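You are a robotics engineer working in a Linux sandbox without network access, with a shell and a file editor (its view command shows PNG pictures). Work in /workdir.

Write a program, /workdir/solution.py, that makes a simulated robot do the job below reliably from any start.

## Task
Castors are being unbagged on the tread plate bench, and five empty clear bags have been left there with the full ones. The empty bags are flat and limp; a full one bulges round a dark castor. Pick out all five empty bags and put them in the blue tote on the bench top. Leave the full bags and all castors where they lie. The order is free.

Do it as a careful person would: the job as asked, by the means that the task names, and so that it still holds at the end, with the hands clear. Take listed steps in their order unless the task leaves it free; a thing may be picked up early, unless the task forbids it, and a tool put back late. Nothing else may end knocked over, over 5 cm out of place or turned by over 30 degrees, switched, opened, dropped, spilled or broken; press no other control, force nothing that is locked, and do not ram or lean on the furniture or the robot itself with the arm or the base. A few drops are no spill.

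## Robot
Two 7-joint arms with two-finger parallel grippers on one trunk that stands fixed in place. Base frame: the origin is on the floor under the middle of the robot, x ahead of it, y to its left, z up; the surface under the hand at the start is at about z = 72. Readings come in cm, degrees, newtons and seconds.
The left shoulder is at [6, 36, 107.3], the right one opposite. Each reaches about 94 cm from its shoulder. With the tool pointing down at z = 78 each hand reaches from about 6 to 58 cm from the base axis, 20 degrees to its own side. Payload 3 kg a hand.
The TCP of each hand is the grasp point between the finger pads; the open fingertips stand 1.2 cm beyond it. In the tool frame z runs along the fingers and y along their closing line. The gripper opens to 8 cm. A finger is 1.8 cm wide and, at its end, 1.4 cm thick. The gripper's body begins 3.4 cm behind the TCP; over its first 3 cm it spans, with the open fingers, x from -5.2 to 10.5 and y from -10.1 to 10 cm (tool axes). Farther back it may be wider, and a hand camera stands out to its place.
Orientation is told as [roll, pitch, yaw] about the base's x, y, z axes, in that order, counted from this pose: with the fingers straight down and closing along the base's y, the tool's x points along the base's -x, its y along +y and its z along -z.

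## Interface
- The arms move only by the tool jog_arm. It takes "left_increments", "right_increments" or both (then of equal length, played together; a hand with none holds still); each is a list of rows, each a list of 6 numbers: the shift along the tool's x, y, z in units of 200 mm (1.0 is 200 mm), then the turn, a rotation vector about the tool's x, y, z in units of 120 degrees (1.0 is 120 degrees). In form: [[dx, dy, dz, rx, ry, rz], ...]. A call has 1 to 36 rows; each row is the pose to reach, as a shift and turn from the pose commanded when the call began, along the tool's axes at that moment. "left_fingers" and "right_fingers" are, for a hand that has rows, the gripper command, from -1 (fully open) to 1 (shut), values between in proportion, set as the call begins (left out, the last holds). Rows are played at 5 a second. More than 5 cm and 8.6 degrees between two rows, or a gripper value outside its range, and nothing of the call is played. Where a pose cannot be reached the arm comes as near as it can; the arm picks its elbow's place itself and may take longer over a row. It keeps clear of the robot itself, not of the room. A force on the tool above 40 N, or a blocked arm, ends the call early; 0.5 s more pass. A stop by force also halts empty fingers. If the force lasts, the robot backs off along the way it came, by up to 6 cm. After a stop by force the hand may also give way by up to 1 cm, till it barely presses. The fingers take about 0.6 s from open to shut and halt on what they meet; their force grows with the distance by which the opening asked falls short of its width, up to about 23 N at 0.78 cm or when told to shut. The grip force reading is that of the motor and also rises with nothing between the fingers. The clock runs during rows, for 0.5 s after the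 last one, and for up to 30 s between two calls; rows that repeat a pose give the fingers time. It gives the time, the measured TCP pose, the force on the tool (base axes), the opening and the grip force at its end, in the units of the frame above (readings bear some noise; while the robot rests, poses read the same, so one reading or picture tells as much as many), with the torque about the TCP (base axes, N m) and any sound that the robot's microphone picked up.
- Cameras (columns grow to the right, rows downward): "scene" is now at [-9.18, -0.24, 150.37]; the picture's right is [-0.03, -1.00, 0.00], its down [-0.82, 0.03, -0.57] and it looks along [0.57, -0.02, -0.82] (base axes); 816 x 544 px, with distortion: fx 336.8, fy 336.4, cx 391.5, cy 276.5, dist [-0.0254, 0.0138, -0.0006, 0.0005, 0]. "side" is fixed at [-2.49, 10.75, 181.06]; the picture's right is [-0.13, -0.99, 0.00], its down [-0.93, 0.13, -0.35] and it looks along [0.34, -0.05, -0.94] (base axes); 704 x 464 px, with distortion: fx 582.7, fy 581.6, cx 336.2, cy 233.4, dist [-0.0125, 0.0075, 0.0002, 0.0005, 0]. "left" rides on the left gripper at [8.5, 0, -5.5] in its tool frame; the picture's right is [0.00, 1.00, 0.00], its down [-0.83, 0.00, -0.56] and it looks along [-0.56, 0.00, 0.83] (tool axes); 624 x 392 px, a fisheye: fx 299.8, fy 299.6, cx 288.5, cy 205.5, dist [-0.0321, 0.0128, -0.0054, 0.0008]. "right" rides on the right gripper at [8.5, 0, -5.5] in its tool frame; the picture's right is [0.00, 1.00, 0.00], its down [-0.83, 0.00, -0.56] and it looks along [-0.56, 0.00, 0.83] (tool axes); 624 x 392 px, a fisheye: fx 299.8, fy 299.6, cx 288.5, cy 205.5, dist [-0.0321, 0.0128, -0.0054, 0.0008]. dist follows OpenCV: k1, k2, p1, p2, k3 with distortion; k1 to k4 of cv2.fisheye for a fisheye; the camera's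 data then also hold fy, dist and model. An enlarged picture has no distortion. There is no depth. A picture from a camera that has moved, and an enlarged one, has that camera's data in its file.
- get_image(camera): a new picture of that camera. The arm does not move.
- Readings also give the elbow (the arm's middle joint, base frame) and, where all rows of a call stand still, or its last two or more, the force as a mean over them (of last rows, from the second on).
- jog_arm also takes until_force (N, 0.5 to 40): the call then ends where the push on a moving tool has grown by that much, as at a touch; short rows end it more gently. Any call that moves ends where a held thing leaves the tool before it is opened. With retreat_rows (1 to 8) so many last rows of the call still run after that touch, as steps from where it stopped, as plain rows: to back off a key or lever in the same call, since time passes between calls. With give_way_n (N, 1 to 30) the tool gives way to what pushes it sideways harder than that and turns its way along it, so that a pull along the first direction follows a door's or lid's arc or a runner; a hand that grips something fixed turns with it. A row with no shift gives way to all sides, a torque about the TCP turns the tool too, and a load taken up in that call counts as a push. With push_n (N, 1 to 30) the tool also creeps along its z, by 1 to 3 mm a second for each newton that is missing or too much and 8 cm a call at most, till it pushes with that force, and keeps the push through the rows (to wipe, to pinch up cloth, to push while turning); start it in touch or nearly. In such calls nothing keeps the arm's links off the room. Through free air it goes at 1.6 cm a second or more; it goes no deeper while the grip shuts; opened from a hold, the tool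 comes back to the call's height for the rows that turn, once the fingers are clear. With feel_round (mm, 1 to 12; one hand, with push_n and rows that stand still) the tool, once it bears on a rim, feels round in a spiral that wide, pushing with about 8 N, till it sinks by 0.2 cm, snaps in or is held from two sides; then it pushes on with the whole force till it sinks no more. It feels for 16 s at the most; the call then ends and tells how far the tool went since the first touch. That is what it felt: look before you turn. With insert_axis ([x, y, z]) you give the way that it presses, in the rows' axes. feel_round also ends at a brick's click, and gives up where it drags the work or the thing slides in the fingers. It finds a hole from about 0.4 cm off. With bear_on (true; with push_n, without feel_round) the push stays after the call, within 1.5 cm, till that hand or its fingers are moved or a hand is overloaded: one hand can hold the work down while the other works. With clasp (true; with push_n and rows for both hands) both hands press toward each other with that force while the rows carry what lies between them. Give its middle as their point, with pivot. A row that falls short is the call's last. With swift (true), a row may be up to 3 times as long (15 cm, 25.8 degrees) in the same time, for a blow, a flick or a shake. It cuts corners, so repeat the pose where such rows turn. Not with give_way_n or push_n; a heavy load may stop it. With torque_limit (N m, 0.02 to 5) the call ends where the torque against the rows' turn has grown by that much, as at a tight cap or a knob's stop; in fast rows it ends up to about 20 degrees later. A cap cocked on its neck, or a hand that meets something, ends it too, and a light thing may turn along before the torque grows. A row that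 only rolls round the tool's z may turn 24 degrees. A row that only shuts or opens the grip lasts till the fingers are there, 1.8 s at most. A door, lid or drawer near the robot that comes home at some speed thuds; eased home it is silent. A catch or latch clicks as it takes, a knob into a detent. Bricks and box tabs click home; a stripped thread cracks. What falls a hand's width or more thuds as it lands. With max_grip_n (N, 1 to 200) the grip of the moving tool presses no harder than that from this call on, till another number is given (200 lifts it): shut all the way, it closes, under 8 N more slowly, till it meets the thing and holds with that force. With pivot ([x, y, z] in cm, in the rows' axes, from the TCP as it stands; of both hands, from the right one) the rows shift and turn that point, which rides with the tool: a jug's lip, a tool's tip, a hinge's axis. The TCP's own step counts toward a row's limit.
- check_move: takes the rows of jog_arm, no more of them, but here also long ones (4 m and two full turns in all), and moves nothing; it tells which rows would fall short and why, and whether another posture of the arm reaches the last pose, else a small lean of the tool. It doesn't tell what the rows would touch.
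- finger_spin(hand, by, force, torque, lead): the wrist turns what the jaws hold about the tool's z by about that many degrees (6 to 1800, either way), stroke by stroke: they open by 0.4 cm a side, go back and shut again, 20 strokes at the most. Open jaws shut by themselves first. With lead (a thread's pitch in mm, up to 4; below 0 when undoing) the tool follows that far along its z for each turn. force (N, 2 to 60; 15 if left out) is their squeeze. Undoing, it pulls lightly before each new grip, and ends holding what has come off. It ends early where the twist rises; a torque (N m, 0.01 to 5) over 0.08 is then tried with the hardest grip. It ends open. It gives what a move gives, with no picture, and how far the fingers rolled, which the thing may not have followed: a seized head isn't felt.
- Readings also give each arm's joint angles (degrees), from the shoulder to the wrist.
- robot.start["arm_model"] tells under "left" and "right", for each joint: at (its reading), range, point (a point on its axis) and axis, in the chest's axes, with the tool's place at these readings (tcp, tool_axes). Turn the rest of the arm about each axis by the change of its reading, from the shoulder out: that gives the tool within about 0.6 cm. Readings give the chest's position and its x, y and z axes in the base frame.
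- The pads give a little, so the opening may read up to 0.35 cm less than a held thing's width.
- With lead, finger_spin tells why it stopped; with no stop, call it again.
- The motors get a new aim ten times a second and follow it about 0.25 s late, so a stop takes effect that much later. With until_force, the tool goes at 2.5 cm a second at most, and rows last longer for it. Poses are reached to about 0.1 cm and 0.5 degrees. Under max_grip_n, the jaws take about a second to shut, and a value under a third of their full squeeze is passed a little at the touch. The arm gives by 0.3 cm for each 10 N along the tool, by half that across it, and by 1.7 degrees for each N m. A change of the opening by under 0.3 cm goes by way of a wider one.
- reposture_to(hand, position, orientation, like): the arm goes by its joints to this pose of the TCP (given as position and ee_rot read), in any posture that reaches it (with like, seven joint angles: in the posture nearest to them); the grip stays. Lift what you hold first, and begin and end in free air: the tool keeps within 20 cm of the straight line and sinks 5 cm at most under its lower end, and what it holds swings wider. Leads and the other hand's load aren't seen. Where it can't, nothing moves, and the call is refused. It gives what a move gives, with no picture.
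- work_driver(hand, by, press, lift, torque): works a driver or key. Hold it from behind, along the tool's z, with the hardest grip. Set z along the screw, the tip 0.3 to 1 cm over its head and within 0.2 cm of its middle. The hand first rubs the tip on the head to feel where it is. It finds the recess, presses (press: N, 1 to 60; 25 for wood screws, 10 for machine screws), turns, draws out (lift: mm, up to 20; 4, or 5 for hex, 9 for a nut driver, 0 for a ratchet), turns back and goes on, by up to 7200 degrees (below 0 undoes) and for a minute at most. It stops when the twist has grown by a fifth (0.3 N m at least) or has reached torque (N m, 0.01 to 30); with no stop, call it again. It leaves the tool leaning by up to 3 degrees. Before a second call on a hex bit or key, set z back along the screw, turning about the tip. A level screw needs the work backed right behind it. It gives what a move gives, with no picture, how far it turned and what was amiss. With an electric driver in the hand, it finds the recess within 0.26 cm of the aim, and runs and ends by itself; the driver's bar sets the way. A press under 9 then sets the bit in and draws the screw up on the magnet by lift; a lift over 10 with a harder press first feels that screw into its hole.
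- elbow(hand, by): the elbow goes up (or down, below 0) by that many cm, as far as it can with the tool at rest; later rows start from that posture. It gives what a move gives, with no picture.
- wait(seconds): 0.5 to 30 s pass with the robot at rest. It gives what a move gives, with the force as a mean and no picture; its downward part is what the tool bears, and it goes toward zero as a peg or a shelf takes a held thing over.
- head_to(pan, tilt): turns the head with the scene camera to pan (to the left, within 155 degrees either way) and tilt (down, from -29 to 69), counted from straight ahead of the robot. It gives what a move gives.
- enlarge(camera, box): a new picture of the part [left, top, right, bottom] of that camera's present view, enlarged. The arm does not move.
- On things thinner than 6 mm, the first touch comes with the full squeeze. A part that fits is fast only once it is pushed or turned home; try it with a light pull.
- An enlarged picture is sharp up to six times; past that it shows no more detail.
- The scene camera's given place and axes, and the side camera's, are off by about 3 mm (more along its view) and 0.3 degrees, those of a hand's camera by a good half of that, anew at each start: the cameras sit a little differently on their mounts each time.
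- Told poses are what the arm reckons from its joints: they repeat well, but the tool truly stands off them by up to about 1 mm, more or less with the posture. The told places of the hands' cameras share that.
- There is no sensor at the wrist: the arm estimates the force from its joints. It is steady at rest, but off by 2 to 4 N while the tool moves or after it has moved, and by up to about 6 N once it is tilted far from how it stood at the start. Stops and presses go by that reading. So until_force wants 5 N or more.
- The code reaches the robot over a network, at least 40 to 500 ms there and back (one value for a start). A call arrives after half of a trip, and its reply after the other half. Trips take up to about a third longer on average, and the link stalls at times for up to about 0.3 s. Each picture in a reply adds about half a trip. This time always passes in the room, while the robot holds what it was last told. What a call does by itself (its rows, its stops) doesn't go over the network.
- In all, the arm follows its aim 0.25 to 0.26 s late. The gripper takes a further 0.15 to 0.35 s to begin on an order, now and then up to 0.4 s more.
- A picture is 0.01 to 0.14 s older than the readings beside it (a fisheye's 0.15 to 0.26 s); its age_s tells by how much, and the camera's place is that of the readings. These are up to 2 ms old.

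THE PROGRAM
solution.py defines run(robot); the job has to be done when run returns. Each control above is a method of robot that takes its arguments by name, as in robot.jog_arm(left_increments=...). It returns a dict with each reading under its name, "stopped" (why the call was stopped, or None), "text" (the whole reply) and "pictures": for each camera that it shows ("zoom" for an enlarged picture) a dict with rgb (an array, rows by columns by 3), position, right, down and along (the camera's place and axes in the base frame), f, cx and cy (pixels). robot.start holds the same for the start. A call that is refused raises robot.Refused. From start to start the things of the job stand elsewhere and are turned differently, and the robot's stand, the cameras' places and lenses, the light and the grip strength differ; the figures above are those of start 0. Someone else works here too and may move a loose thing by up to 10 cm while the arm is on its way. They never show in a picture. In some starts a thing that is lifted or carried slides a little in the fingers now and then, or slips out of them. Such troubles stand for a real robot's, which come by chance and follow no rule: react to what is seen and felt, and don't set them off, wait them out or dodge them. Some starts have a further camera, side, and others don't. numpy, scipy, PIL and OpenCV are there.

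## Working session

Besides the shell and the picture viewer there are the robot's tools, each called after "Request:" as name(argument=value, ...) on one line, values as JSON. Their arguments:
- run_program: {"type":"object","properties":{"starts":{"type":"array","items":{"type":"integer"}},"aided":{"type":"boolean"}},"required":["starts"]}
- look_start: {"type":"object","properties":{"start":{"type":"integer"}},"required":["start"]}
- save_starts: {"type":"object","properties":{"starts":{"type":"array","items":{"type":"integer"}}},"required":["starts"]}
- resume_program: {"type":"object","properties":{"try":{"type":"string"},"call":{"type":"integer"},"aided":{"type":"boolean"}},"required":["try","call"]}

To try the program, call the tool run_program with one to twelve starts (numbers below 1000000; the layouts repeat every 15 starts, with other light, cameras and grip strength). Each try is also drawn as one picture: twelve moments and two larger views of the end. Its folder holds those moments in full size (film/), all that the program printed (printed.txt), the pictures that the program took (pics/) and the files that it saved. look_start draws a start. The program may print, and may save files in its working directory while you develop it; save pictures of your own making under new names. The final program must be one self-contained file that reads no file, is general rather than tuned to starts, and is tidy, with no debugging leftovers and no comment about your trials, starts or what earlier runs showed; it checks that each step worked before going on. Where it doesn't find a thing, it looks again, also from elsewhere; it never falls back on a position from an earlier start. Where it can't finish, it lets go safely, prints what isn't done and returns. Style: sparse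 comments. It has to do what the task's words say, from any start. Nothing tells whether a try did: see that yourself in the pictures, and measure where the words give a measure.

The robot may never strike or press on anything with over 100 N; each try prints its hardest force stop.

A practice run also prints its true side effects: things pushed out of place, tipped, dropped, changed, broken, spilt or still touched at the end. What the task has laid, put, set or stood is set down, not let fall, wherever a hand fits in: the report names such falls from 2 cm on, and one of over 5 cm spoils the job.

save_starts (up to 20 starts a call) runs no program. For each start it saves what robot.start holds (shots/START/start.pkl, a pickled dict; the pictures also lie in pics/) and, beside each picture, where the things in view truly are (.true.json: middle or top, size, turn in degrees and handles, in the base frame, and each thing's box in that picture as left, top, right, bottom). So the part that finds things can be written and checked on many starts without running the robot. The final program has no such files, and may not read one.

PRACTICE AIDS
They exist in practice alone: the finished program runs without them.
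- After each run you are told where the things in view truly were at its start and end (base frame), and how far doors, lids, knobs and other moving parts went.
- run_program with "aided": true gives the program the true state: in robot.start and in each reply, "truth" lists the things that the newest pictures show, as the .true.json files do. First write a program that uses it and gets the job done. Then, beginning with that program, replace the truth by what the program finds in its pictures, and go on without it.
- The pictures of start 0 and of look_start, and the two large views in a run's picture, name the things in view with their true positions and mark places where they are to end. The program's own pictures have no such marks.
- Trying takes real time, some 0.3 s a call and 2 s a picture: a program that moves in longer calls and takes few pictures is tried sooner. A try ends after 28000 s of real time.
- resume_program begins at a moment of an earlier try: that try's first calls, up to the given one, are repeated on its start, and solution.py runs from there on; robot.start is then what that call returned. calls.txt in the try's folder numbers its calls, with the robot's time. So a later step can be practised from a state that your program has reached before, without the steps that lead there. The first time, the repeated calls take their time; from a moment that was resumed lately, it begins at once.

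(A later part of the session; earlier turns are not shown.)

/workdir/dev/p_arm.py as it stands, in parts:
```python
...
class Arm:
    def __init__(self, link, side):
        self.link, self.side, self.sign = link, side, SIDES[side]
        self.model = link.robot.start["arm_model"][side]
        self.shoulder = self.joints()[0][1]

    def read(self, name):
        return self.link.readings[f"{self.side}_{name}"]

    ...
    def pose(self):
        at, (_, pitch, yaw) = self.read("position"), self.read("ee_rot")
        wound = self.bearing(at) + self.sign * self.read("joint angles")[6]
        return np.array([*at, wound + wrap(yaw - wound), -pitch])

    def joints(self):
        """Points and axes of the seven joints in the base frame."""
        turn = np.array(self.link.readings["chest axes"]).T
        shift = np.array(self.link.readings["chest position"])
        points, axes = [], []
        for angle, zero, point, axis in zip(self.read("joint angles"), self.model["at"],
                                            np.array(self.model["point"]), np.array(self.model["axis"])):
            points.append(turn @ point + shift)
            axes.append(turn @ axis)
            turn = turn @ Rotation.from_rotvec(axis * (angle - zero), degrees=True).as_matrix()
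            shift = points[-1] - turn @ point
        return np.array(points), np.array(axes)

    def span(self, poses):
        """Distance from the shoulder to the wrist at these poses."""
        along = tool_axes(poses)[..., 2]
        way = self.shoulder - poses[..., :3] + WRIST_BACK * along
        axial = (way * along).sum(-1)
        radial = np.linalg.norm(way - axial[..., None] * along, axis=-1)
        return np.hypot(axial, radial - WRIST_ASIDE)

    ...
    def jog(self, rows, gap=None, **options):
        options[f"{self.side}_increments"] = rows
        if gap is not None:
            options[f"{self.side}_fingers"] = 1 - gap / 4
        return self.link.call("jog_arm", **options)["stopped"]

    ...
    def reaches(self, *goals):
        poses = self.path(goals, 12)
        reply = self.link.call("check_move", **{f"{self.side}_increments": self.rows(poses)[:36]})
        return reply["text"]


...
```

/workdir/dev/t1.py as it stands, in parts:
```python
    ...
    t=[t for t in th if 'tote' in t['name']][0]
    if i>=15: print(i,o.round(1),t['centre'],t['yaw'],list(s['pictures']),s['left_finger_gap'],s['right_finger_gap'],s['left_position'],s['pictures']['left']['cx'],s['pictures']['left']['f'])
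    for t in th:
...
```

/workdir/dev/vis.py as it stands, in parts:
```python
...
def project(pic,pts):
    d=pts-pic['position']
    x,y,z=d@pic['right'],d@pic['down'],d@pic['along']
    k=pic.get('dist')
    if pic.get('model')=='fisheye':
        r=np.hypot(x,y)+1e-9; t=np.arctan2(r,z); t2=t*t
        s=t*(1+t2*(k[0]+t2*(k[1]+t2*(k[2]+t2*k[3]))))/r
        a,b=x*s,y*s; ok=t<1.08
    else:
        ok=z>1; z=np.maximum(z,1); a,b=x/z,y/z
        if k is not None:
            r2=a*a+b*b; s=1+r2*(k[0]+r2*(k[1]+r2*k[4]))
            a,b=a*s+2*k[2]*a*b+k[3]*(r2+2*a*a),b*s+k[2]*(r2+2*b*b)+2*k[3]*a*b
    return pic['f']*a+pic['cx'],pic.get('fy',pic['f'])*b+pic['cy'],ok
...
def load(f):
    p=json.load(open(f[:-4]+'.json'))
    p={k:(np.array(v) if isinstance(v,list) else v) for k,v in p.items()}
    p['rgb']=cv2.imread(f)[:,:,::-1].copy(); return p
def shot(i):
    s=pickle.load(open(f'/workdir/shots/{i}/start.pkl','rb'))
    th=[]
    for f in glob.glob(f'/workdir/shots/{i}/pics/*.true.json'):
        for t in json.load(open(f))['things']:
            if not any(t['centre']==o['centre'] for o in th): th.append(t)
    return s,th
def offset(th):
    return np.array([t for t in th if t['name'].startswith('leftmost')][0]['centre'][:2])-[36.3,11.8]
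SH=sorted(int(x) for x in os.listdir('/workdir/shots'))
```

View /workdir/dev/g.png

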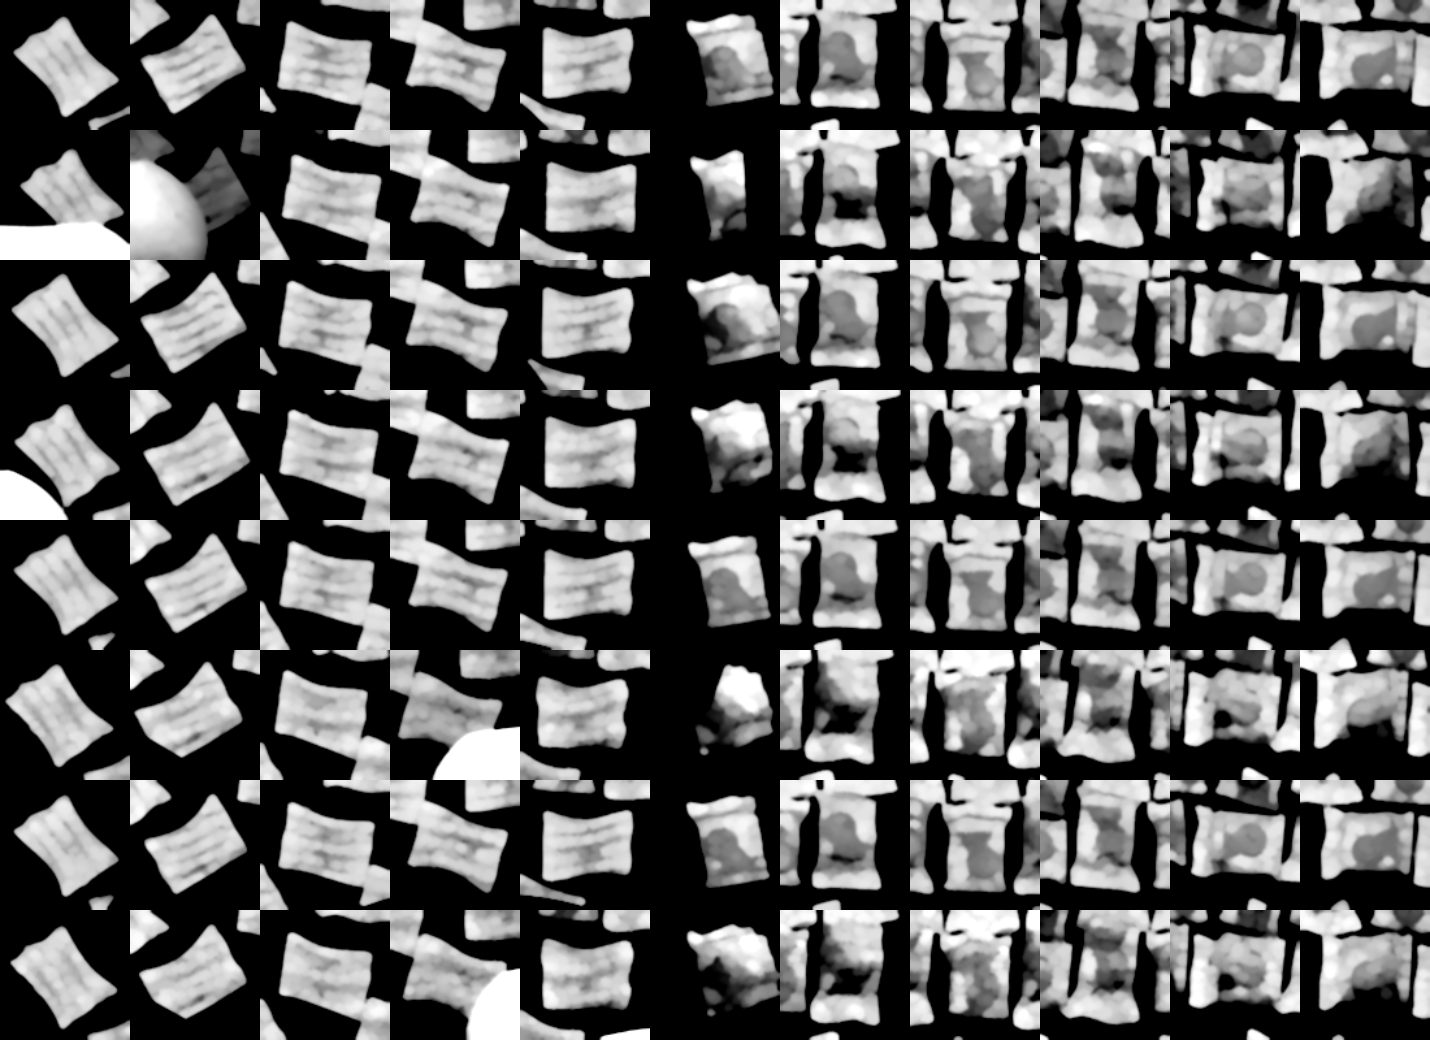

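```bash
cd /workdir; cat > dev/p0.py <<'E'
"""Puts the five empty bags from the bench into the blue tote.

Lengths are in cm and angles in degrees, in the base frame. A pose is
[x, y, z, yaw, lean]; the lean tips the fingers away from the hand camera.
"""
from dataclasses import dataclass
from itertools import product

import cv2
import numpy as np
from scipy import ndimage
from scipy.spatial.transform import Rotation

BAG_COUNT = 5
BENCH_Z = 72.0
FILM_Z = BENCH_Z + 1.3
RIM_Z = BENCH_Z + 12.0
SET_DOWN_Z = BENCH_Z + 2.8
GUARD_Z = RIM_Z + 3.0
TRAVEL_Z = RIM_Z + 11.0
SURVEY_Z = BENCH_Z + 42.0

TOTE_RIM = np.array([20.0, 15.0])
TOTE_FOOT = np.array([18.5, 13.5])
TOTE_WALL = 2.4

SIDES = {"left": 1, "right": -1}
DOWN = np.diag([-1.0, 1.0, -1.0])
WRIST_BACK, WRIST_ASIDE = 20.7, 8.8
OPEN_GAP = 8.0
FILM_GAP = (0.06, 1.0)
TOUCH_FORCE = 6.0

CELL = 0.25
MAP_CORNER = np.array([5.0, -125.0])
MAP_SHAPE = (440, 1000)
CASTOR_SHADE = 0.065


class Stuck(Exception):
    """A step could not be done."""


def wrap(angle, period=360):
    return (angle + period / 2) % period - period / 2


def heading(angle):
    return np.stack([np.cos(np.radians(angle)), np.sin(np.radians(angle))], -1)


def distance(a, b):
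    """Distance as seen from above."""
    return np.linalg.norm(np.asarray(a)[..., :2] - np.asarray(b)[..., :2], axis=-1)


def excess(value):
    return np.maximum(value, 0)


def combine(*choices):
    return np.array(list(product(*choices)), float)


def tool_axes(poses):
    poses = np.asarray(poses, float)
    angles = np.stack([-poses[..., 4], poses[..., 3]], -1)
    return Rotation.from_euler("yz", angles, degrees=True).as_matrix() @ DOWN


def backed(poses, z):
    """The poses moved along the fingers to the height z."""
    poses = np.array(poses, float)
    along = tool_axes(poses)[..., 2]
    poses[..., :3] += along * ((z - poses[..., 2]) / along[..., 2])[..., None]
    return poses


HAND_HULL = np.vstack([
    combine((-3.2, 3.2), np.linspace(-10.2, 10.2, 9), (-3.4, -8, -12)),
    combine((-5.2,), (-6, 0, 6), (-3.4, -8, -12)),
    combine((5.5, 8, 10.7), (-2.5, 2.5), (-3.4, -8)),
    combine((-5, 5), (-5, 5), (-16,)),
    combine((9, 14), (-5, 5), (-15,)),
])


def hand_hull(poses):
    """Points on the gripper's body, its camera and the wrist, for each pose."""
    return poses[:, None, :3] + HAND_HULL @ tool_axes(poses).transpose(0, 2, 1)


E
cat > dev/p1.py <<'E'
def map_points(z, stride=1):
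    x, y = (MAP_CORNER[k] + CELL * np.arange(0, MAP_SHAPE[k], stride) for k in (0, 1))
    return np.stack(np.broadcast_arrays(x[:, None], y[None, :], z), -1)


def map_value(layer, at):
    index = np.round((np.asarray(at)[..., :2] - MAP_CORNER) / CELL).astype(int)
    index = np.clip(index, 0, np.array(MAP_SHAPE) - 1)
    return layer[index[..., 0], index[..., 1]]


def map_polygon(corners, stride=1):
    mask = np.zeros(np.array(MAP_SHAPE) // stride, np.uint8)
    index = np.round((corners - MAP_CORNER)[:, ::-1] / (CELL * stride) * 16).astype(np.int32)
    return cv2.fillConvexPoly(mask, cv2.convexHull(index), 1, shift=4) > 0


def morph(layer, operation, width):
    size = int(width / CELL) | 1
    disc = cv2.getStructuringElement(cv2.MORPH_ELLIPSE, (size, size))
    return cv2.morphologyEx(layer.astype(np.float32), operation, disc).astype(layer.dtype)


def inset(mask):
    """How far each cell lies inside the mask."""
    return cv2.distanceTransform(mask.astype(np.uint8), cv2.DIST_L2, 5) * CELL


def project(picture, points):
    """Pixel columns and rows of the points, and which of them are in the picture."""
    way = points - picture["position"]
    x, y, z = way @ picture["right"], way @ picture["down"], way @ picture["along"]
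    aside = np.hypot(x, y) + 1e-9
    angle = np.arctan2(aside, z)
    k = picture.get("dist", np.zeros(5))
    if picture.get("model") == "fisheye":
        scale = angle * np.polyval([k[3], k[2], k[1], k[0], 1], angle ** 2) / aside
        a, b = x * scale, y * scale
    else:
        a, b = x / np.maximum(z, 1), y / np.maximum(z, 1)
        r2 = np.minimum(a * a + b * b, 4)
        scale = np.polyval([k[4], k[1], k[0], 1], r2)
        a, b = (a * scale + 2 * k[2] * a * b + k[3] * (r2 + 2 * a * a),
                b * scale + 2 * k[3] * a * b + k[2] * (r2 + 2 * b * b))
    u = picture["f"] * a + picture["cx"]
    v = picture.get("fy", picture["f"]) * b + picture["cy"]
    height, width = picture["rgb"].shape[:2]
    return u, v, (angle < 1.06) & (u > 1) & (u < width - 2) & (v > 1) & (v < height - 2)


@dataclass(eq=False)
class Bag:
    centre: np.ndarray
    angle: float
    area: float
    depth: np.ndarray
    shade: float
    tint: float
    free: float
    hidden: float

    def is_film(self):
        # Paper is smaller than a flat bag and lacks its bluish tint.
        return self.area > 115 or self.tint > 1.03

    def looks_empty(self):
        return (self.is_film() and self.shade < CASTOR_SHADE and 50 < self.area < 230
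                and self.free > 0.3 and self.free + self.hidden > 0.55)


class View:
    """A picture laid onto the bench map, with the robot and the tote left out."""

    def __init__(self, picture, spheres):
        self.picture, self.spheres = picture, spheres
        self.eye = np.asarray(picture["position"])
        self.rgb, self.seen = self.laid_on(FILM_Z)
        red, _, blue = cv2.split(cv2.GaussianBlur(self.rgb, (0, 0), 1))
        pale = self.seen & (blue > 0.98 * red) & (blue < 1.55 * red)
        # The opening takes away the glints on the film and on the tread.
        self.matt = cv2.GaussianBlur(morph(self.rgb[..., 0], cv2.MORPH_OPEN, 1.3), (0, 0), 0.8)
        brightest = np.sort(self.matt * pale, axis=None)[-int(150 / CELL ** 2)]
        self.film_level = 0.64 * max(brightest, 135)
        film = ndimage.binary_fill_holes(pale & (self.matt > self.film_level))
        self.film = morph(film & (self.matt > 0.8 * self.film_level), cv2.MORPH_OPEN, 1.5) & self.seen

    def laid_on(self, z):
        points = map_points(z)
        u, v, seen = project(self.picture, points)
        rgb = cv2.remap(self.picture["rgb"].astype(np.float32), u.astype(np.float32),
                        v.astype(np.float32), cv2.INTER_LINEAR)
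        rays = points[2::4, 2::4] - self.eye
        rays /= np.linalg.norm(rays, axis=-1, keepdims=True)
        ways = self.spheres[:, :3] - self.eye
        grazing = np.sqrt(excess((ways ** 2).sum(1) - self.spheres[:, 3] ** 2))
        clear = (rays @ ways.T < grazing).all(-1) & (rays[..., 2] < -0.38)
        return rgb, seen & clear.repeat(4, 0).repeat(4, 1)

    def tote_votes(self):
        """At the rim's height: 1 for blue, -1 for background, 0 for pale or unseen."""
        rgb, seen = self.laid_on(RIM_Z)
        red, green, blue = cv2.split(cv2.GaussianBlur(rgb, (0, 0), 1))
        is_blue = (blue > 1.55 * red) & (blue > 1.3 * green) & (blue > red + 25)
        return (seen * np.where(is_blue, 1, -1 * (red < self.film_level)))[::2, ::2]

    def leave_out(self, tote):
        self.seen &= ~map_polygon(tote.outline(self.eye))
        self.film &= self.seen

    def bags(self, film):
        """Splits a mask of film into bag-sized pieces and measures them."""
        depth = inset(film)
        peaks, seeds = cv2.GaussianBlur(depth, (0, 0), 1.2 / CELL), []
        while peaks.max() > 1.7 and len(seeds) < 80:
            row, column = np.unravel_index(peaks.argmax(), MAP_SHAPE)
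            cv2.circle(peaks, (int(column), int(row)), int(max(8, depth[row, column]) / CELL), 0, -1)
            seeds.append((row, column))
        owner = np.zeros(MAP_SHAPE, int)
        for number, seed in enumerate(seeds, 1):
            owner[seed] = number
        away, nearest = ndimage.distance_transform_edt(owner == 0, return_indices=True)
        owner = owner[tuple(nearest)] * (away * CELL < 10.5)
        patch = ndimage.label(film)[0]
        return [self.measure((owner == owner[seed]) & (patch == patch[seed]))
                for seed in seeds if 1.7 < depth[seed] < 8]

    def measure(self, piece):
        cells = np.argwhere(piece)
        box = tuple(slice(max(low - 12, 0), high + 12) for low, high in zip(cells.min(0), cells.max(0)))
        depth = inset(piece)
        inner, matt, rgb, seen = depth[box], self.matt[box], self.rgb[box], self.seen[box]
        ring = abs(inset(~piece[box]) - 1.5) < 0.5
        bench = ring & seen & (matt < self.film_level)
        # A castor is a dark patch wider than any crease.
        patch = morph(matt, cv2.MORPH_DILATE, 2.7)[inner >= min(2.2, inner.max())].min()
        shade = 1 - patch / np.percentile(matt[inner >= min(0.8, inner.max())], 85)
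        own, around = (np.median(rgb[where], axis=0) + 1
                       for where in (piece[box], bench if bench.any() else piece[box]))
        _, (length, width), angle = cv2.minAreaRect(cells.astype(np.float32))
        return Bag(centre=MAP_CORNER + CELL * cells.mean(0), angle=angle + 90 * (width > length),
                   area=len(cells) * CELL ** 2, depth=depth, shade=shade,
                   tint=own[1] / own[0] * around[0] / around[1],
                   free=bench.sum() / ring.sum(), hidden=1 - seen[ring].mean())


class Tote:
    CORNERS = combine((-1, 1), (-1, 1))

    def __init__(self, place):
        self.place = np.array(place, float)
        self.centre, self.angle = self.place[:2], self.place[2]
        self.axes = heading(self.angle + np.array([0, 90]))

    def local(self, points):
        return (np.asarray(points)[..., :2] - self.centre) @ self.axes.T

    def world(self, local):
        return self.centre + local @ self.axes

    def outside(self, points):
        """Distance beyond the rim's outer edge; negative within it."""
        return (abs(self.local(points)) - TOTE_RIM).max(-1)

    def clearance(self, points):
        beside = abs(self.outside(points) + TOTE_WALL / 2) - TOTE_WALL / 2
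        return np.maximum(beside, points[..., 2] - RIM_Z)

    def outline(self, eye):
        """The corners of rim and foot where a camera sees them at the rim's height or on the film."""
        return self.shadow(eye, FILM_Z)

    def shadow(self, eye, z):
        return np.vstack([eye[:2] + (self.world(self.CORNERS * half) - eye[:2]) * (eye[2] - z) / (eye[2] - level)
                          for half, level in ((TOTE_RIM, RIM_Z), (TOTE_FOOT, BENCH_Z))])

    def support(self, votes):
        """The blue area less the background area that this tote would cover."""
        return sum(layer[map_polygon(self.shadow(eye, RIM_Z), 2)].sum() for eye, layer in votes) * (2 * CELL) ** 2

    def refitted(self, votes, turns):
        def merit(place):
            return Tote(place).support(votes) - np.abs(place - self.place) @ (1.0, 1.0, 0.3)

        shifts = range(-12, 13, 4)
        best = max(self.place + combine(shifts, shifts, turns), key=merit)
        for step in (2, 2, 1, 1, 0.5, 0.5, 0.25):
            best = max(best + step * combine((0, -1, 1), (0, -1, 1), (0, -2.5, 2.5)), key=merit)
        return Tote(best)


def find_tote(views):
    """The best fit of the tote's shape to a blue patch in these views, or None."""
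    votes = [(view.eye, view.tote_votes()) for view in views]
    fits = []
    for _, layer in votes:
        _, _, stats, middles = cv2.connectedComponentsWithStats((layer > 0).astype(np.uint8))
        for area, middle in zip(stats[1:, cv2.CC_STAT_AREA], middles[1:]):
            if area * (2 * CELL) ** 2 > 300:
                guess = Tote([*(MAP_CORNER + 2 * CELL * middle[::-1]), 0])
                fits.append(guess.refitted(votes, range(-90, 90, 15)).refitted(votes, [0]))
    best = max(fits, key=lambda tote: tote.support(votes), default=None)
    return best if best and max(best.support([vote]) for vote in votes) > 600 else None


E
cat > dev/p2.py <<'E'
class Link:
    """The robot with its newest readings."""

    def __init__(self, robot):
        self.robot, self.readings = robot, dict(robot.start)

    def call(self, name, **arguments):
        reply = getattr(self.robot, name)(**arguments)
        self.readings.update(reply)
        return reply


class Arm:
    def __init__(self, link, side):
        self.link, self.side, self.sign = link, side, SIDES[side]
        self.model = link.robot.start["arm_model"][side]
        self.shoulder = self.joints()[0][1]

    def read(self, name):
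        return self.link.readings[f"{self.side}_{name}"]

    def bearing(self, at):
        off = np.asarray(at)[..., :2] - self.shoulder[:2]
        return np.degrees(np.arctan2(off[..., 1], off[..., 0]))

    def outward(self, bearing, radius, z):
        return np.array([*(self.shoulder[:2] + radius * heading(bearing)), z, bearing, 0])

    def frame(self):
        turn = Rotation.from_euler("xyz", self.read("ee_rot"), degrees=True)
        return np.array(self.read("position")), turn.as_matrix() @ DOWN

    def pose(self):
        at, (_, pitch, yaw) = self.read("position"), self.read("ee_rot")
        wound = self.bearing(at) + self.sign * self.read("joint angles")[6]
        return np.array([*at, wound + wrap(yaw - wound), -pitch])

    def joints(self):
        """Points and axes of the seven joints."""
        turn = np.array(self.link.readings["chest axes"]).T
        shift = np.array(self.link.readings["chest position"])
        changes = np.subtract(self.read("joint angles"), self.model["at"])
        points, axes = [], []
        for change, point, axis in zip(changes, np.array(self.model["point"]), np.array(self.model["axis"])):
            points.append(turn @ point + shift)
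            axes.append(turn @ axis)
            turn = turn @ Rotation.from_rotvec(axis * change, degrees=True).as_matrix()
            shift = points[-1] - turn @ point
        return np.array(points), np.array(axes)

    def spheres(self, camera):
        """Rows [x, y, z, radius] that cover what this arm may hide from the camera."""
        (_, shoulder, upper, elbow, _, wrist, flange), axes = self.joints()
        at, tool = self.frame()
        foot, finger = np.array([*shoulder[:2], BENCH_Z + 2]), self.read("finger_gap") / 2
        hand = [([0, -8, -7], [0, 8, -7], 4.3)]
        hand += [([0, s * (finger + 0.7), 0.2], [0, s * (finger + 1.8), -3.5], 1.8) for s in (-1, 1)]
        rods = [(foot, shoulder, 9), (foot - [5, 0, 0], foot, 12),
                (shoulder - 7 * axes[1], shoulder + 7 * axes[1], 8), (shoulder, upper, 9),
                (upper, elbow, 9), (elbow - 6 * axes[3], elbow + 6 * axes[3], 8)]
        if camera != self.side:
            hand += [([4, 0, -9], [9, 0, -5.5], 3.5), ([0, -8, -10], [0, 8, -10], 4.3)]
            rods += [(elbow, wrist, 8), (wrist - 7 * axes[5], wrist + 7 * axes[5], 7),
                     (flange, flange - 16 * tool[:, 2], 7)]
        rods += [(at + tool @ a, at + tool @ b, radius) for a, b, radius in hand]
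        return np.array([[*centre, radius] for a, b, radius in rods
                         for centre in np.linspace(a, b, int(2 * np.linalg.norm(b - a) / radius) + 2)])

    def span(self, poses):
        """Distance from the shoulder to the wrist at these poses."""
        along = tool_axes(poses)[..., 2]
        way = self.shoulder - poses[..., :3] + WRIST_BACK * along
        axial = (way * along).sum(-1)
        radial = np.linalg.norm(way - axial[..., None] * along, axis=-1)
        return np.hypot(axial, radial - WRIST_ASIDE)

    def strain(self, poses):
        """Cost of coming down to each pose; infinite where the arm can't."""
        spans = np.array([self.span(backed(poses, z)) for z in (poses[:, 2], RIM_Z, TRAVEL_Z)])
        near, far = spans.min(0), spans.max(0)
        twist = self.sign * (poses[:, 3] - self.bearing(poses))
        low, high = self.model["range"][6]
        hull = hand_hull(poses)
        from_post = distance(hull, self.shoulder).min(1)
        cost = (0.15 * excess(28 - near) ** 2 + 0.4 * excess(far - 67) ** 2 + (twist / 60) ** 2
                + 0.12 * abs(poses[:, 4]) + 0.15 * excess(16 - from_post) ** 2)
        possible = ((near > 22.5) & (far < 71.2) & (twist > low + 12) & (twist < high - 12)
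                    & (from_post > 10.5) & (hull[..., 2].min(1) > BENCH_Z + 0.7))
        return np.where(possible, cost, np.inf)

    def path(self, goals, step):
        """Poses at most a step apart through the goals, bent to keep off the arm's own post."""
        poses, last = [], self.pose()
        for goal in np.array(goals, float):
            count = int(np.linalg.norm((goal - last)[3:]) / max(7, 1.5 * step)) + 1
            while True:
                leg = np.linspace(last, goal, count + 1)
                radii = distance(leg, self.shoulder)
                least = np.minimum(32, np.linspace(radii[0], radii[-1], count + 1))
                leg[:, :2] += (leg[:, :2] - self.shoulder[:2]) * excess(least / radii - 1)[:, None]
                if np.linalg.norm(np.diff(leg[:, :3], axis=0), axis=1).max() <= step:
                    break
                count += 1
            poses.extend(leg[1:])
            last = goal
        return np.array(poses)

    def rows(self, poses):
        at, axes = self.frame()
        turns = Rotation.from_matrix(axes.T @ tool_axes(poses)).as_rotvec(degrees=True)
        return np.hstack([(poses[:, :3] - at) @ axes / 20, turns / 120]).tolist()

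    def jog(self, rows, gap=None, **options):
        options[f"{self.side}_increments"] = rows
        if gap is not None:
            options[f"{self.side}_fingers"] = 1 - 2 * gap / OPEN_GAP
        return self.link.call("jog_arm", **options)["stopped"]

    def move(self, *goals, step=4.5, **options):
        """Goes through the goals; tells whether it got to the last one."""
        poses = self.path(goals, step)
        for part in np.array_split(poses, len(poses) // 25 + 1):
            if self.jog(self.rows(part), **options):
                return False
        return np.linalg.norm((self.pose() - poses[-1]) * (1, 1, 1, 0.2, 0.2)) < 1.5

    def reaches(self, *goals):
        rows = self.rows(self.path(goals, 12))[-36:]
        reply = self.link.call("check_move", **{f"{self.side}_increments": rows})
        return "fall short" not in reply["text"]

    def rise(self, **options):
        pose = self.pose()
        return pose[2] > TRAVEL_Z - 2 or self.move(backed(pose, TRAVEL_Z), step=3, **options)

    def feel_down(self, pose):
        """Goes toward the pose till the hand touches something; gives the height reached."""
        self.move(pose, step=0.6, until_force=TOUCH_FORCE)
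        return self.pose()[2]

    def set_gap(self, gap, **options):
        self.jog([[0.0] * 6], gap=gap, **options)

    def holds_film(self):
        return FILM_GAP[0] < self.read("finger_gap") < FILM_GAP[1]


E
cat > dev/t4.py <<'E'
import sys,time,types; sys.path.insert(0,'dev')
from vis import shot,offset,SH,pickle
exec(''.join(open(f'dev/p{k}.py').read() for k in range(3)))
E5=np.array([(36.3,11.8),(26.6,-.3),(36.5,-13.8),(26.7,-25.7),(37.3,-33.7)])
def mkview(st,p,cam,model):
    L=Link(types.SimpleNamespace(start={**st,'arm_model':model}))
    return View(p,np.vstack([Arm(L,s).spheres(cam) for s in SIDES]))
def draw(v,tote,bags):
    im=v.rgb.clip(0,255).astype('u1')[:,:,::-1].copy(); im[~v.seen]=im[~v.seen]//2+np.uint8([0,0,60])
    cv2.drawContours(im,cv2.findContours(v.film.astype('u1'),1,1)[0],-1,(0,255,255),1)
    for b in bags:
        c=((b.centre-MAP_CORNER)/CELL)[::-1].astype(int)
        cv2.circle(im,tuple(map(int,c)),7,(0,200,0) if b.looks_empty() else (0,0,255),-1)
    return im[::-1,::-1]
if __name__=='__main__':
    ims=[];rec=[]
    for i in SH:
        s,th=shot(i); o=offset(th); t=[t for t in th if 'tote' in t['name']][0]
        t0=time.time()
        V={c:mkview(s,p,c,s['arm_model']) for c,p in s['pictures'].items() if c!='side'}; t1=time.time()
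        tote=find_tote(list(V.values())); t2=time.time()
        out=[]
        for c,v in V.items():
            if tote: v.leave_out(tote)
            B=v.bags(v.film)
            for b in B:
                d=distance(E5+o,b.centre).min(); rec.append((i,c,d<5,b.centre-o,d,b.area,b.shade,b.tint,b.free,b.hidden,b.looks_empty()))
            out.append((c,sum(r[2] and r[-1] for r in rec if r[:2]==(i,c)),sum((not r[2]) and r[-1] for r in rec if r[:2]==(i,c))))
            if i in(6,10,3) and c!='right': ims.append(draw(v,tote,B))
        print(i,tote and np.r_[tote.centre-t['centre'][:2],wrap(tote.angle-t['yaw']-90,180)].round(1),' '.join('%s %d/%d'%x for x in out),'%.1f %.1f %.1f'%(t1-t0,t2-t1,time.time()-t2))
    pickle.dump(rec,open('dev/rec.pkl','wb'))
    cv2.imwrite('dev/g.png',cv2.resize(np.vstack([np.hstack(ims[i:i+2]) for i in range(0,6,2)]),None,fx=.8,fy=.8,interpolation=cv2.INTER_AREA))
E
python3 dev/t4.py
```

```text
0 [-0.4 -0.3  0. ] scene 5/1 right 1/0 left 0/0 0.2 1.0 0.4
1 [-0.1  0.1  0. ] scene 5/1 right 3/0 left 0/1 0.2 1.0 0.3
2 [-0.1  0.5  0. ] scene 5/3 right 5/1 left 3/1 0.1 0.9 0.3
3 [0.1 0.2 0. ] scene 5/3 right 4/0 left 5/0 0.3 1.0 0.3
4 [ 0.5 -0.   0. ] scene 4/1 right 5/2 left 2/1 0.1 1.0 0.2
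5 [-0.2  0.  -0.6] scene 5/1 right 5/2 left 5/2 0.1 1.0 0.3
6 [-0.4  0.5 -0.8] scene 3/0 right 0/0 left 5/1 0.1 0.4 0.3
7 [-0.1  0.1  0. ] scene 5/3 right 1/1 left 0/2 0.2 0.7 0.3
8 [0.1 0.3 2. ] scene 4/0 right 4/0 left 5/1 0.1 0.7 0.3
9 [-0.2  0.2 -0.9] scene 3/1 right 0/0 left 3/0 0.1 0.7 0.3
10 [0.7 0.  0. ] scene 4/0 right 5/4 left 2/0 0.1 1.0 0.2
11 [ 0.1 -0.   0. ] scene 5/2 right 0/0 left 1/0 0.1 0.7 0.3
12 [ 0.  -0.3  0. ] scene 5/1 right 5/1 left 5/4 0.2 1.0 0.3
13 [-0.2 -0.1  1.2] scene 5/3 right 3/1 left 4/2 0.1 1.0 0.3
14 [-0.2 -0.1  0. ] scene 4/1 right 6/3 left 1/0 0.1 1.0 0.2
15 [-0.1  0.   0. ] scene 5/3 right 0/0 left 0/0 0.1 0.9 0.3
16 [-0.3 -0.1  0.6] scene 5/1 right 3/0 left 5/3 0.2 0.7 0.3
17 [-0.4  0.5  0. ] scene 5/4 right 5/4 left 4/2 0.1 1.0 0.3
18 [-0.4  0.6  0. ] scene 5/2 right 0/0 left 5/3 0.2 0.6 0.3
19 [ 0.4 -0.1  0. ] scene 4/0 right 6/1 left 0/1 0.1 1.0 0.2
20 [ 0.4 -0.4 -0.6] scene 5/1 right 5/1 left 6/1 0.1 0.9 0.3
21 [ 0.1 -0.2 -0.1] scene 3/0 right 2/0 left 5/0 0.2 0.4 0.3
22 [-0.5 -0.5  0. ] scene 5/3 right 0/1 left 0/0 0.1 0.9 0.3
23 [-0.   0.5  0.8] scene 3/1 right 0/0 left 5/2 0.1 0.7 0.3
24 [-0.7  0.1 -0.9] scene 3/5 right 0/1 left 3/3 0.1 0.7 0.2
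25 [ 0.6 -0.1  0. ] scene 4/0 right 6/1 left 1/0 0.1 1.0 0.2
26 [-0.6 -0.3  0. ] scene 5/3 right 1/1 left 0/1 0.1 0.7 0.3
27 [-0.1 -0.   0. ] scene 5/2 right 5/2 left 5/1 0.2 0.9 0.3
28 [ 0.1 -0.1  0.6] scene 5/4 right 3/0 left 3/4 0.1 0.9 0.3
29 [-0.1 -0.1  0. ] scene 4/2 right 5/2 left 2/2 0.1 0.9 0.2
32 [0.3 0.1 0. ] scene 5/2 right 5/1 left 5/1 0.1 0.9 0.3
33 [0.2 0.2 0. ] scene 4/2 right 3/0 left 5/1 0.1 0.9 0.3
35 [-0.3  0.   0. ] scene 5/2 right 4/0 left 5/3 0.1 0.9 0.3
38 [-0.5  0.3 -0.5] scene 4/2 right 5/1 left 5/1 0.1 0.6 0.3
42 [-0.   0.3 -0.6] scene 5/6 right 3/0 left 0/0 0.1 0.7 0.3
```

View /workdir/dev/g.png

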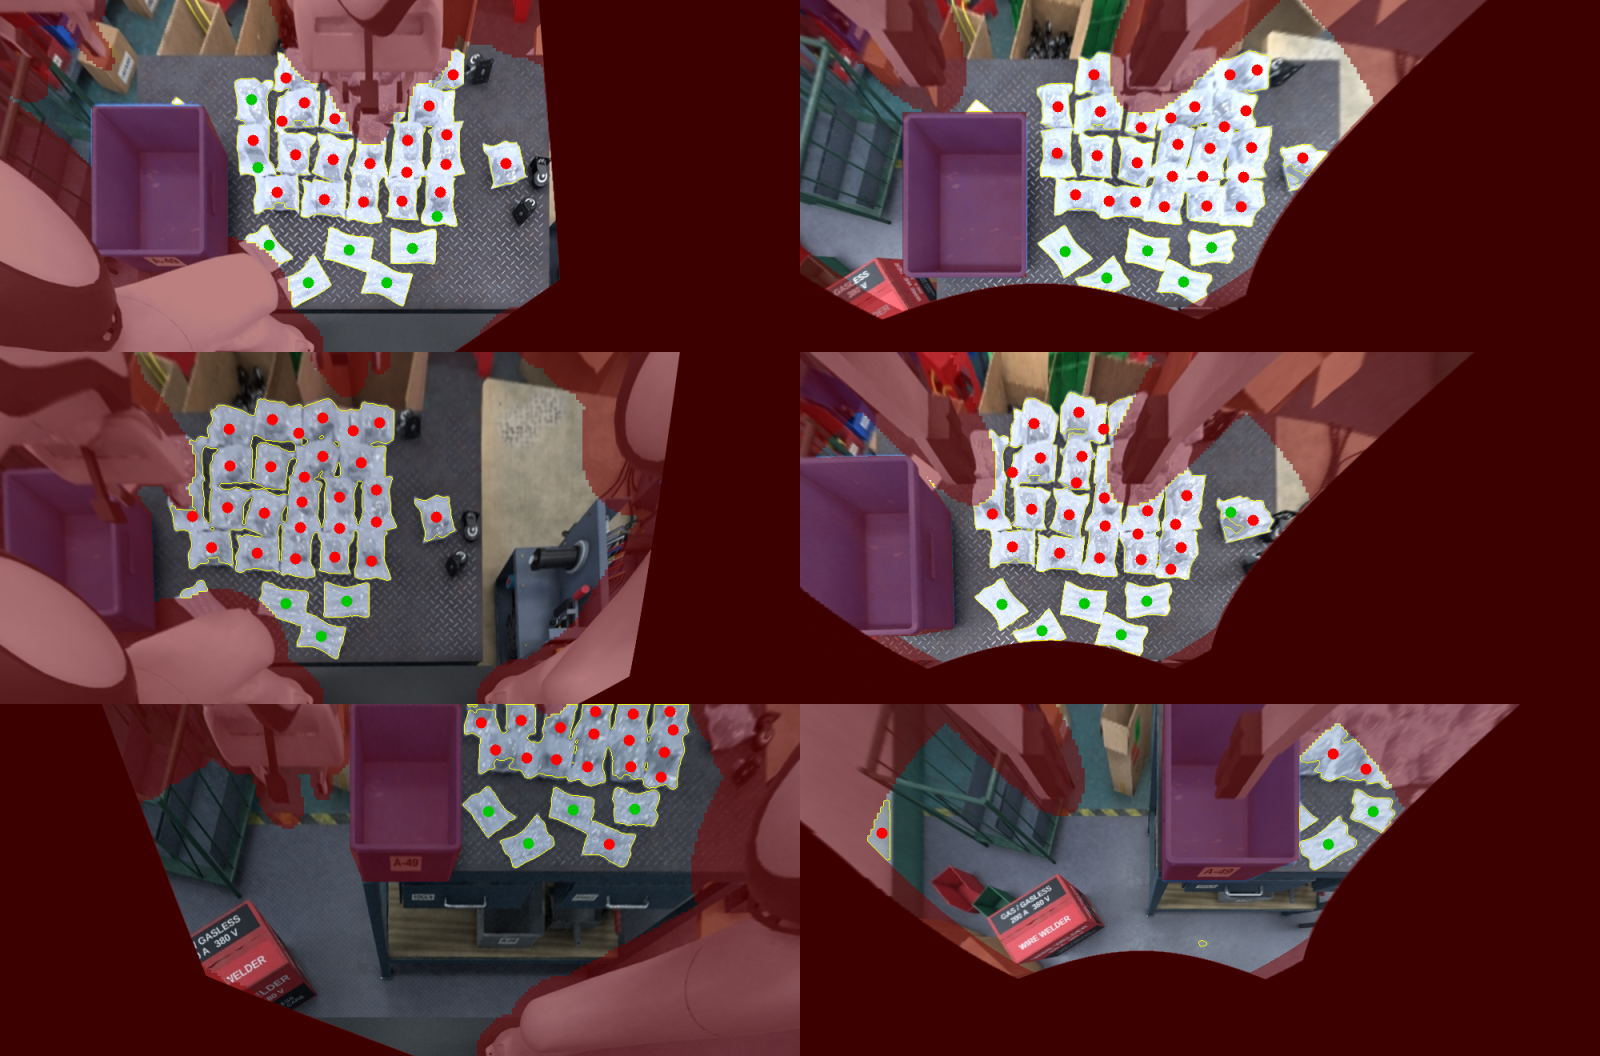

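```bash
cd /workdir; cat > dev/t5.py <<'E'
import sys; sys.path.insert(0,'dev')
from t4 import *
rec=pickle.load(open('dev/rec.pkl','rb'))
def q(x): return np.percentile(x,[0,2,10,50,90,98,100]).round(3).tolist() if len(x) else []
for cams in(('scene',),('left','right')):
    R=[r for r in rec if r[1] in cams]
    T=[r for r in R if r[2] and r[9]<.1]
    print(cams,'true whole',len(T))
    for k,n in zip(range(4,9),'err area shade tint free'.split()): print('   ',n,q([r[k] for r in T]))
    F=[r for r in R if not r[2] and r[9]<.1 and r[5]>105 and r[8]>.7]
    print('  false whole',len(F),q([r[6] for r in F]))
    for r in sorted(F,key=lambda r:r[6])[:6]: print('     ',r[:2],r[3].round(),np.round(r[5:10],3).tolist())
for s in (9,3,17,1,10,8):
    o,log=pickle.load(open(f'runs/005_start{s}/log.pkl','rb')); st,th=shot(s); t=[t for t in th if 'tote' in t['name']][0]
    tote=Tote([*t['centre'][:2],t['yaw']+90]); out=[]
    for tag,p,rd in log[1:]:
        cam='scene' if tag=='zoom' else ('left' if o[1]>-3 else 'right')
        v=mkview(rd,p,cam,st['arm_model']); v.leave_out(tote); B=v.bags(v.film)
        if tag=='zoom':
            print(s,'zoom true',[round(float(b.shade),3) for b in B if distance(E5+o,b.centre).min()<5],'false',sorted(round(float(b.shade),3) for b in B if distance(E5+o,b.centre).min()>5 and b.area>105)[:4]); continue
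        A=Arm(Link(types.SimpleNamespace(start={**rd,'arm_model':st['arm_model']})),cam)
        g=backed(A.pose(),73.2); b=min(B,key=lambda b:distance(b.centre,g))
        out.append('%s %.3f a%d t%.2f f%.2f h%.1f'%(tag,b.shade,b.area,b.tint,b.free,b.hidden))
    print('    ',' | '.join(out))
E
python3 dev/t5.py
```

```text
('scene',) true whole 132
    err [0.031, 0.06, 0.227, 0.58, 1.02, 1.67, 2.84]
    area [90.188, 111.621, 129.019, 134.938, 143.044, 147.455, 148.438]
    shade [0.006, 0.011, 0.017, 0.034, 0.051, 0.07, 0.075]
    tint [1.043, 1.055, 1.064, 1.077, 1.086, 1.092, 1.097]
    free [0.639, 0.79, 0.875, 0.911, 1.0, 1.0, 1.0]
  false whole 61 [0.034, 0.04, 0.058, 0.179, 0.26, 0.299, 0.301]
      (13, 'scene') [83. 15.] [117.688, 0.034, 1.068, 0.757, 0.0]
      (7, 'scene') [85. 15.] [111.438, 0.039, 1.064, 0.738, 0.0]
      (22, 'scene') [83. 15.] [109.75, 0.043, 1.065, 0.733, 0.0]
      (17, 'scene') [84. 16.] [105.938, 0.047, 1.076, 0.73, 0.0]
      (3, 'scene') [84. 16.] [124.875, 0.051, 1.069, 0.741, 0.0]
      (15, 'scene') [83. 15.] [110.562, 0.054, 1.072, 0.745, 0.0]
('left', 'right') true whole 128
    err [0.053, 0.076, 0.15, 0.384, 1.159, 4.561, 4.978]
    area [54.188, 57.97, 115.681, 132.406, 139.969, 143.235, 157.625]
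    shade [-0.007, 0.006, 0.013, 0.029, 0.048, 0.056, 0.075]
    tint [1.008, 1.038, 1.05, 1.075, 1.089, 1.094, 1.096]
    free [0.636, 0.641, 0.811, 0.914, 1.0, 1.0, 1.0]
  false whole 151 [0.042, 0.078, 0.095, 0.138, 0.213, 0.27, 0.313]
      (35, 'left') [84. 15.] [119.0, 0.042, 1.068, 0.713, 0.0]
      (18, 'left') [85. 15.] [117.562, 0.05, 1.067, 0.731, 0.0]
      (24, 'left') [82. 15.] [110.875, 0.062, 1.077, 0.746, 0.0]
      (28, 'left') [66.  2.] [124.75, 0.078, 1.056, 0.759, 0.0]
      (9, 'left') [83. 15.] [114.375, 0.081, 1.075, 0.714, 0.0]
      (25, 'right') [ 63. -67.] [109.25, 0.083, 1.032, 0.709, 0.0]
9 zoom true [0.059, 0.034, 0.031] false [0.051, 0.072, 0.125, 0.134]
     e 0.029 a127 t1.09 f1.00 h0.0 | e 0.014 a132 t1.09 f1.00 h0.0 | e 0.053 a135 t1.09 f0.89 h0.0 | e 0.033 a130 t1.09 f0.86 h0.0 | e 0.045 a135 t1.09 f0.88 h0.0 | f 0.130 a140 t1.08 f1.00 h0.0 | f 0.141 a135 t1.09 f0.76 h0.0 | f 0.113 a101 t1.08 f0.58 h0.0 | f 0.166 a118 t1.09 f0.59 h0.0 | f 0.093 a128 t1.09 f0.65 h0.0 | f 0.098 a79 t1.07 f0.37 h0.0 | n 0.039 a85 t1.00 f1.00 h0.0
3 zoom true [0.043, 0.068, 0.015, 0.026, 0.021] false [0.072, 0.11, 0.123, 0.13]
     e 0.016 a132 t1.08 f0.97 h0.0 | e 0.008 a133 t1.07 f0.92 h0.1 | e 0.033 a134 t1.09 f0.90 h0.0 | e 0.021 a134 t1.07 f0.87 h0.0 | e 0.041 a134 t1.05 f0.91 h0.0 | f 0.229 a155 t1.08 f1.00 h0.0 | f 0.142 a139 t1.09 f0.74 h0.0 | f 0.095 a108 t1.07 f0.72 h0.0 | f 0.133 a119 t1.08 f0.61 h0.0 | f 0.113 a132 t1.08 f0.69 h0.0 | f 0.134 a116 t1.09 f0.63 h0.0 | n 0.002 a84 t1.01 f1.00 h0.0
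17 zoom true [0.048, 0.047, 0.015, 0.031, 0.051] false [0.122, 0.126, 0.162, 0.177]
     e 0.023 a126 t1.08 f1.00 h0.0 | e 0.011 a129 t1.09 f1.00 h0.0 | e 0.036 a128 t1.09 f0.90 h0.0 | e 0.020 a127 t1.08 f0.86 h0.0 | e 0.036 a123 t1.08 f0.83 h0.0 | f 0.133 a131 t1.08 f1.00 h0.0 | f 0.145 a138 t1.09 f0.71 h0.0 | f 0.125 a108 t1.08 f0.67 h0.0 | f 0.148 a115 t1.08 f0.61 h0.0 | f 0.103 a129 t1.08 f0.70 h0.0 | f 0.133 a114 t1.09 f0.59 h0.0
1 zoom true [0.04, 0.041, 0.014, 0.033, 0.046] false [0.09, 0.098, 0.165, 0.179]
     e 0.026 a126 t1.08 f1.00 h0.0 | e 0.013 a128 t1.08 f1.00 h0.0 | e 0.045 a159 t1.09 f0.82 h0.1 | e 0.017 a130 t1.09 f0.85 h0.0 | e 0.058 a134 t1.09 f0.88 h0.0 | f 0.143 a131 t1.09 f1.00 h0.0 | f 0.152 a133 t1.09 f0.74 h0.0 | f 0.124 a103 t1.08 f0.69 h0.0 | f 0.152 a114 t1.07 f0.67 h0.0 | f 0.112 a132 t1.08 f0.72 h0.0 | f 0.141 a112 t1.08 f0.65 h0.0
10 zoom true [0.062, 0.026, 0.063, 0.063, 0.021] false [0.212, 0.263]
     e 0.032 a127 t1.09 f1.00 h0.0 | e 0.020 a135 t1.09 f1.00 h0.0 | e 0.051 a132 t1.09 f0.85 h0.0 | e 0.032 a134 t1.09 f0.88 h0.0 | e 0.041 a134 t1.08 f0.92 h0.0
8 zoom true [0.036, 0.066, 0.036, 0.026] false [0.119, 0.121, 0.129, 0.142]
     e 0.036 a134 t1.09 f1.00 h0.0 | e 0.011 a137 t1.09 f1.00 h0.0 | e 0.054 a129 t1.10 f0.89 h0.0 | e 0.032 a133 t1.09 f0.86 h0.0 | e 0.048 a130 t1.09 f0.86 h0.0 | f 0.143 a141 t1.09 f1.00 h0.0 | f 0.160 a141 t1.09 f0.76 h0.0 | f 0.112 a110 t1.08 f0.64 h0.0 | f 0.136 a120 t1.08 f0.60 h0.0 | f 0.107 a135 t1.08 f0.70 h0.0 | f 0.106 a92 t1.08 f0.44 h0.0 | n 0.047 a89 t1.02 f1.00 h0.0
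```

```bash
cd /workdir; cat > dev/t6.py <<'E'
import sys,os; sys.path.insert(0,'dev')
from t4 import *
def crop(v,b):
    c=((b.centre-MAP_CORNER)/CELL).astype(int); sl=(slice(max(c[0]-50,0),c[0]+50),slice(max(c[1]-50,0),c[1]+50))
    return v.rgb[sl].copy(),b.depth[sl].copy()
if not os.path.exists('dev/crops.pkl'):
    D=[]
    for s in (9,3,17,1,10,8):
        o,log=pickle.load(open(f'runs/005_start{s}/log.pkl','rb')); st,th=shot(s); t=[t for t in th if 'tote' in t['name']][0]
        tote=Tote([*t['centre'][:2],t['yaw']+90])
        for tag,p,rd in log[1:]:
            cam='scene' if tag=='zoom' else ('left' if o[1]>-3 else 'right')
            v=mkview(rd,p,cam,st['arm_model']); v.leave_out(tote)
            for b in v.bags(v.film):
                if b.hidden<.1 and b.area>100 and b.free>.55:
                    D.append(('zoom' if tag=='zoom' else 'close' if distance(b.centre,v.eye)<17 else 'aside',distance(E5+o,b.centre).min()<5,*crop(v,b)))
    for i in SH:
        s,th=shot(i); o=offset(th); t=[t for t in th if 'tote' in t['name']][0]; tote=Tote([*t['centre'][:2],t['yaw']+90])
        for c in('scene','left','right'):
            v=mkview(s,s['pictures'][c],c,s['arm_model']); v.leave_out(tote)
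            for b in v.bags(v.film):
                if b.hidden<.1 and b.area>100 and b.free>.55:
                    D.append(('scene' if c=='scene' else 'high',distance(E5+o,b.centre).min()<5,*crop(v,b)))
    pickle.dump(D,open('dev/crops.pkl','wb'))
D=pickle.load(open('dev/crops.pkl','rb'))
def f1(rgb,d,op,di,ins,pc,bl=.8):
    m=cv2.GaussianBlur(morph(rgb[...,0],cv2.MORPH_OPEN,op),(0,0),bl)
    return 1-morph(m,cv2.MORPH_DILATE,di)[d>=ins].min()/np.percentile(m[d>=.8],pc)
def f2(rgb,d,op,cl,lo,pc):
    m=morph(cv2.GaussianBlur(morph(rgb[...,0],cv2.MORPH_OPEN,op),(0,0),.8),cv2.MORPH_CLOSE,cl)
    return 1-np.percentile(m[d>=1.5],lo)/np.percentile(m[d>=.8],pc)
res=[]
for f,args in [(f1,a) for a in product((.5,1,1.5),(2,2.5,3,3.5),(2.2,),(75,90))]+[(f2,a) for a in product((.5,1,1.5),(1.5,2,3),(8,20),(75,90))]:
    S={}
    for k,e,rgb,d in D: S.setdefault((k,bool(e)),[]).append(f(rgb,d,*args))
    g=[(k,max(S[k,True]),np.percentile(S[k,False],0 if k=='close' else 3)) for k in('close','aside','high','zoom','scene')]
    res.append((2*(g[0][2]-g[0][1])+np.mean([b-a for _,a,b in g[1:]]),f.__name__,args,' '.join('%s %.3f/%.3f'%x for x in g)))
for r in sorted(res,reverse=True)[:10]: print('%.3f'%r[0],*r[1:])
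E
python3 dev/t6.py
```

```text
0.116 f2 (1, 2, 8, 90) close 0.073/0.114 aside 0.062/0.124 high 0.079/0.110 zoom 0.083/0.141 scene 0.106/0.092
0.106 f2 (1, 1.5, 8, 90) close 0.078/0.117 aside 0.078/0.133 high 0.087/0.115 zoom 0.099/0.149 scene 0.126/0.100
0.101 f1 (1, 2.5, 2.2, 90) close 0.062/0.101 aside 0.052/0.111 high 0.077/0.088 zoom 0.073/0.120 scene 0.080/0.054
0.098 f2 (1, 1.5, 20, 90) close 0.053/0.094 aside 0.067/0.122 high 0.071/0.090 zoom 0.079/0.103 scene 0.105/0.070
0.092 f2 (1, 3, 8, 90) close 0.054/0.085 aside 0.051/0.110 high 0.064/0.090 zoom 0.073/0.116 scene 0.088/0.083
0.091 f2 (1, 2, 20, 75) close 0.031/0.068 aside 0.039/0.091 high 0.039/0.063 zoom 0.051/0.079 scene 0.070/0.042
0.089 f2 (1, 2, 20, 90) close 0.047/0.082 aside 0.055/0.115 high 0.059/0.083 zoom 0.076/0.098 scene 0.093/0.061
0.088 f1 (1, 3, 2.2, 90) close 0.052/0.085 aside 0.046/0.104 high 0.063/0.074 zoom 0.062/0.109 scene 0.066/0.041
0.088 f2 (0.5, 1.5, 8, 90) close 0.068/0.109 aside 0.090/0.125 high 0.095/0.101 zoom 0.111/0.150 scene 0.156/0.102
0.087 f2 (1, 2, 8, 75) close 0.065/0.097 aside 0.056/0.098 high 0.073/0.080 zoom 0.065/0.123 scene 0.085/0.075
```

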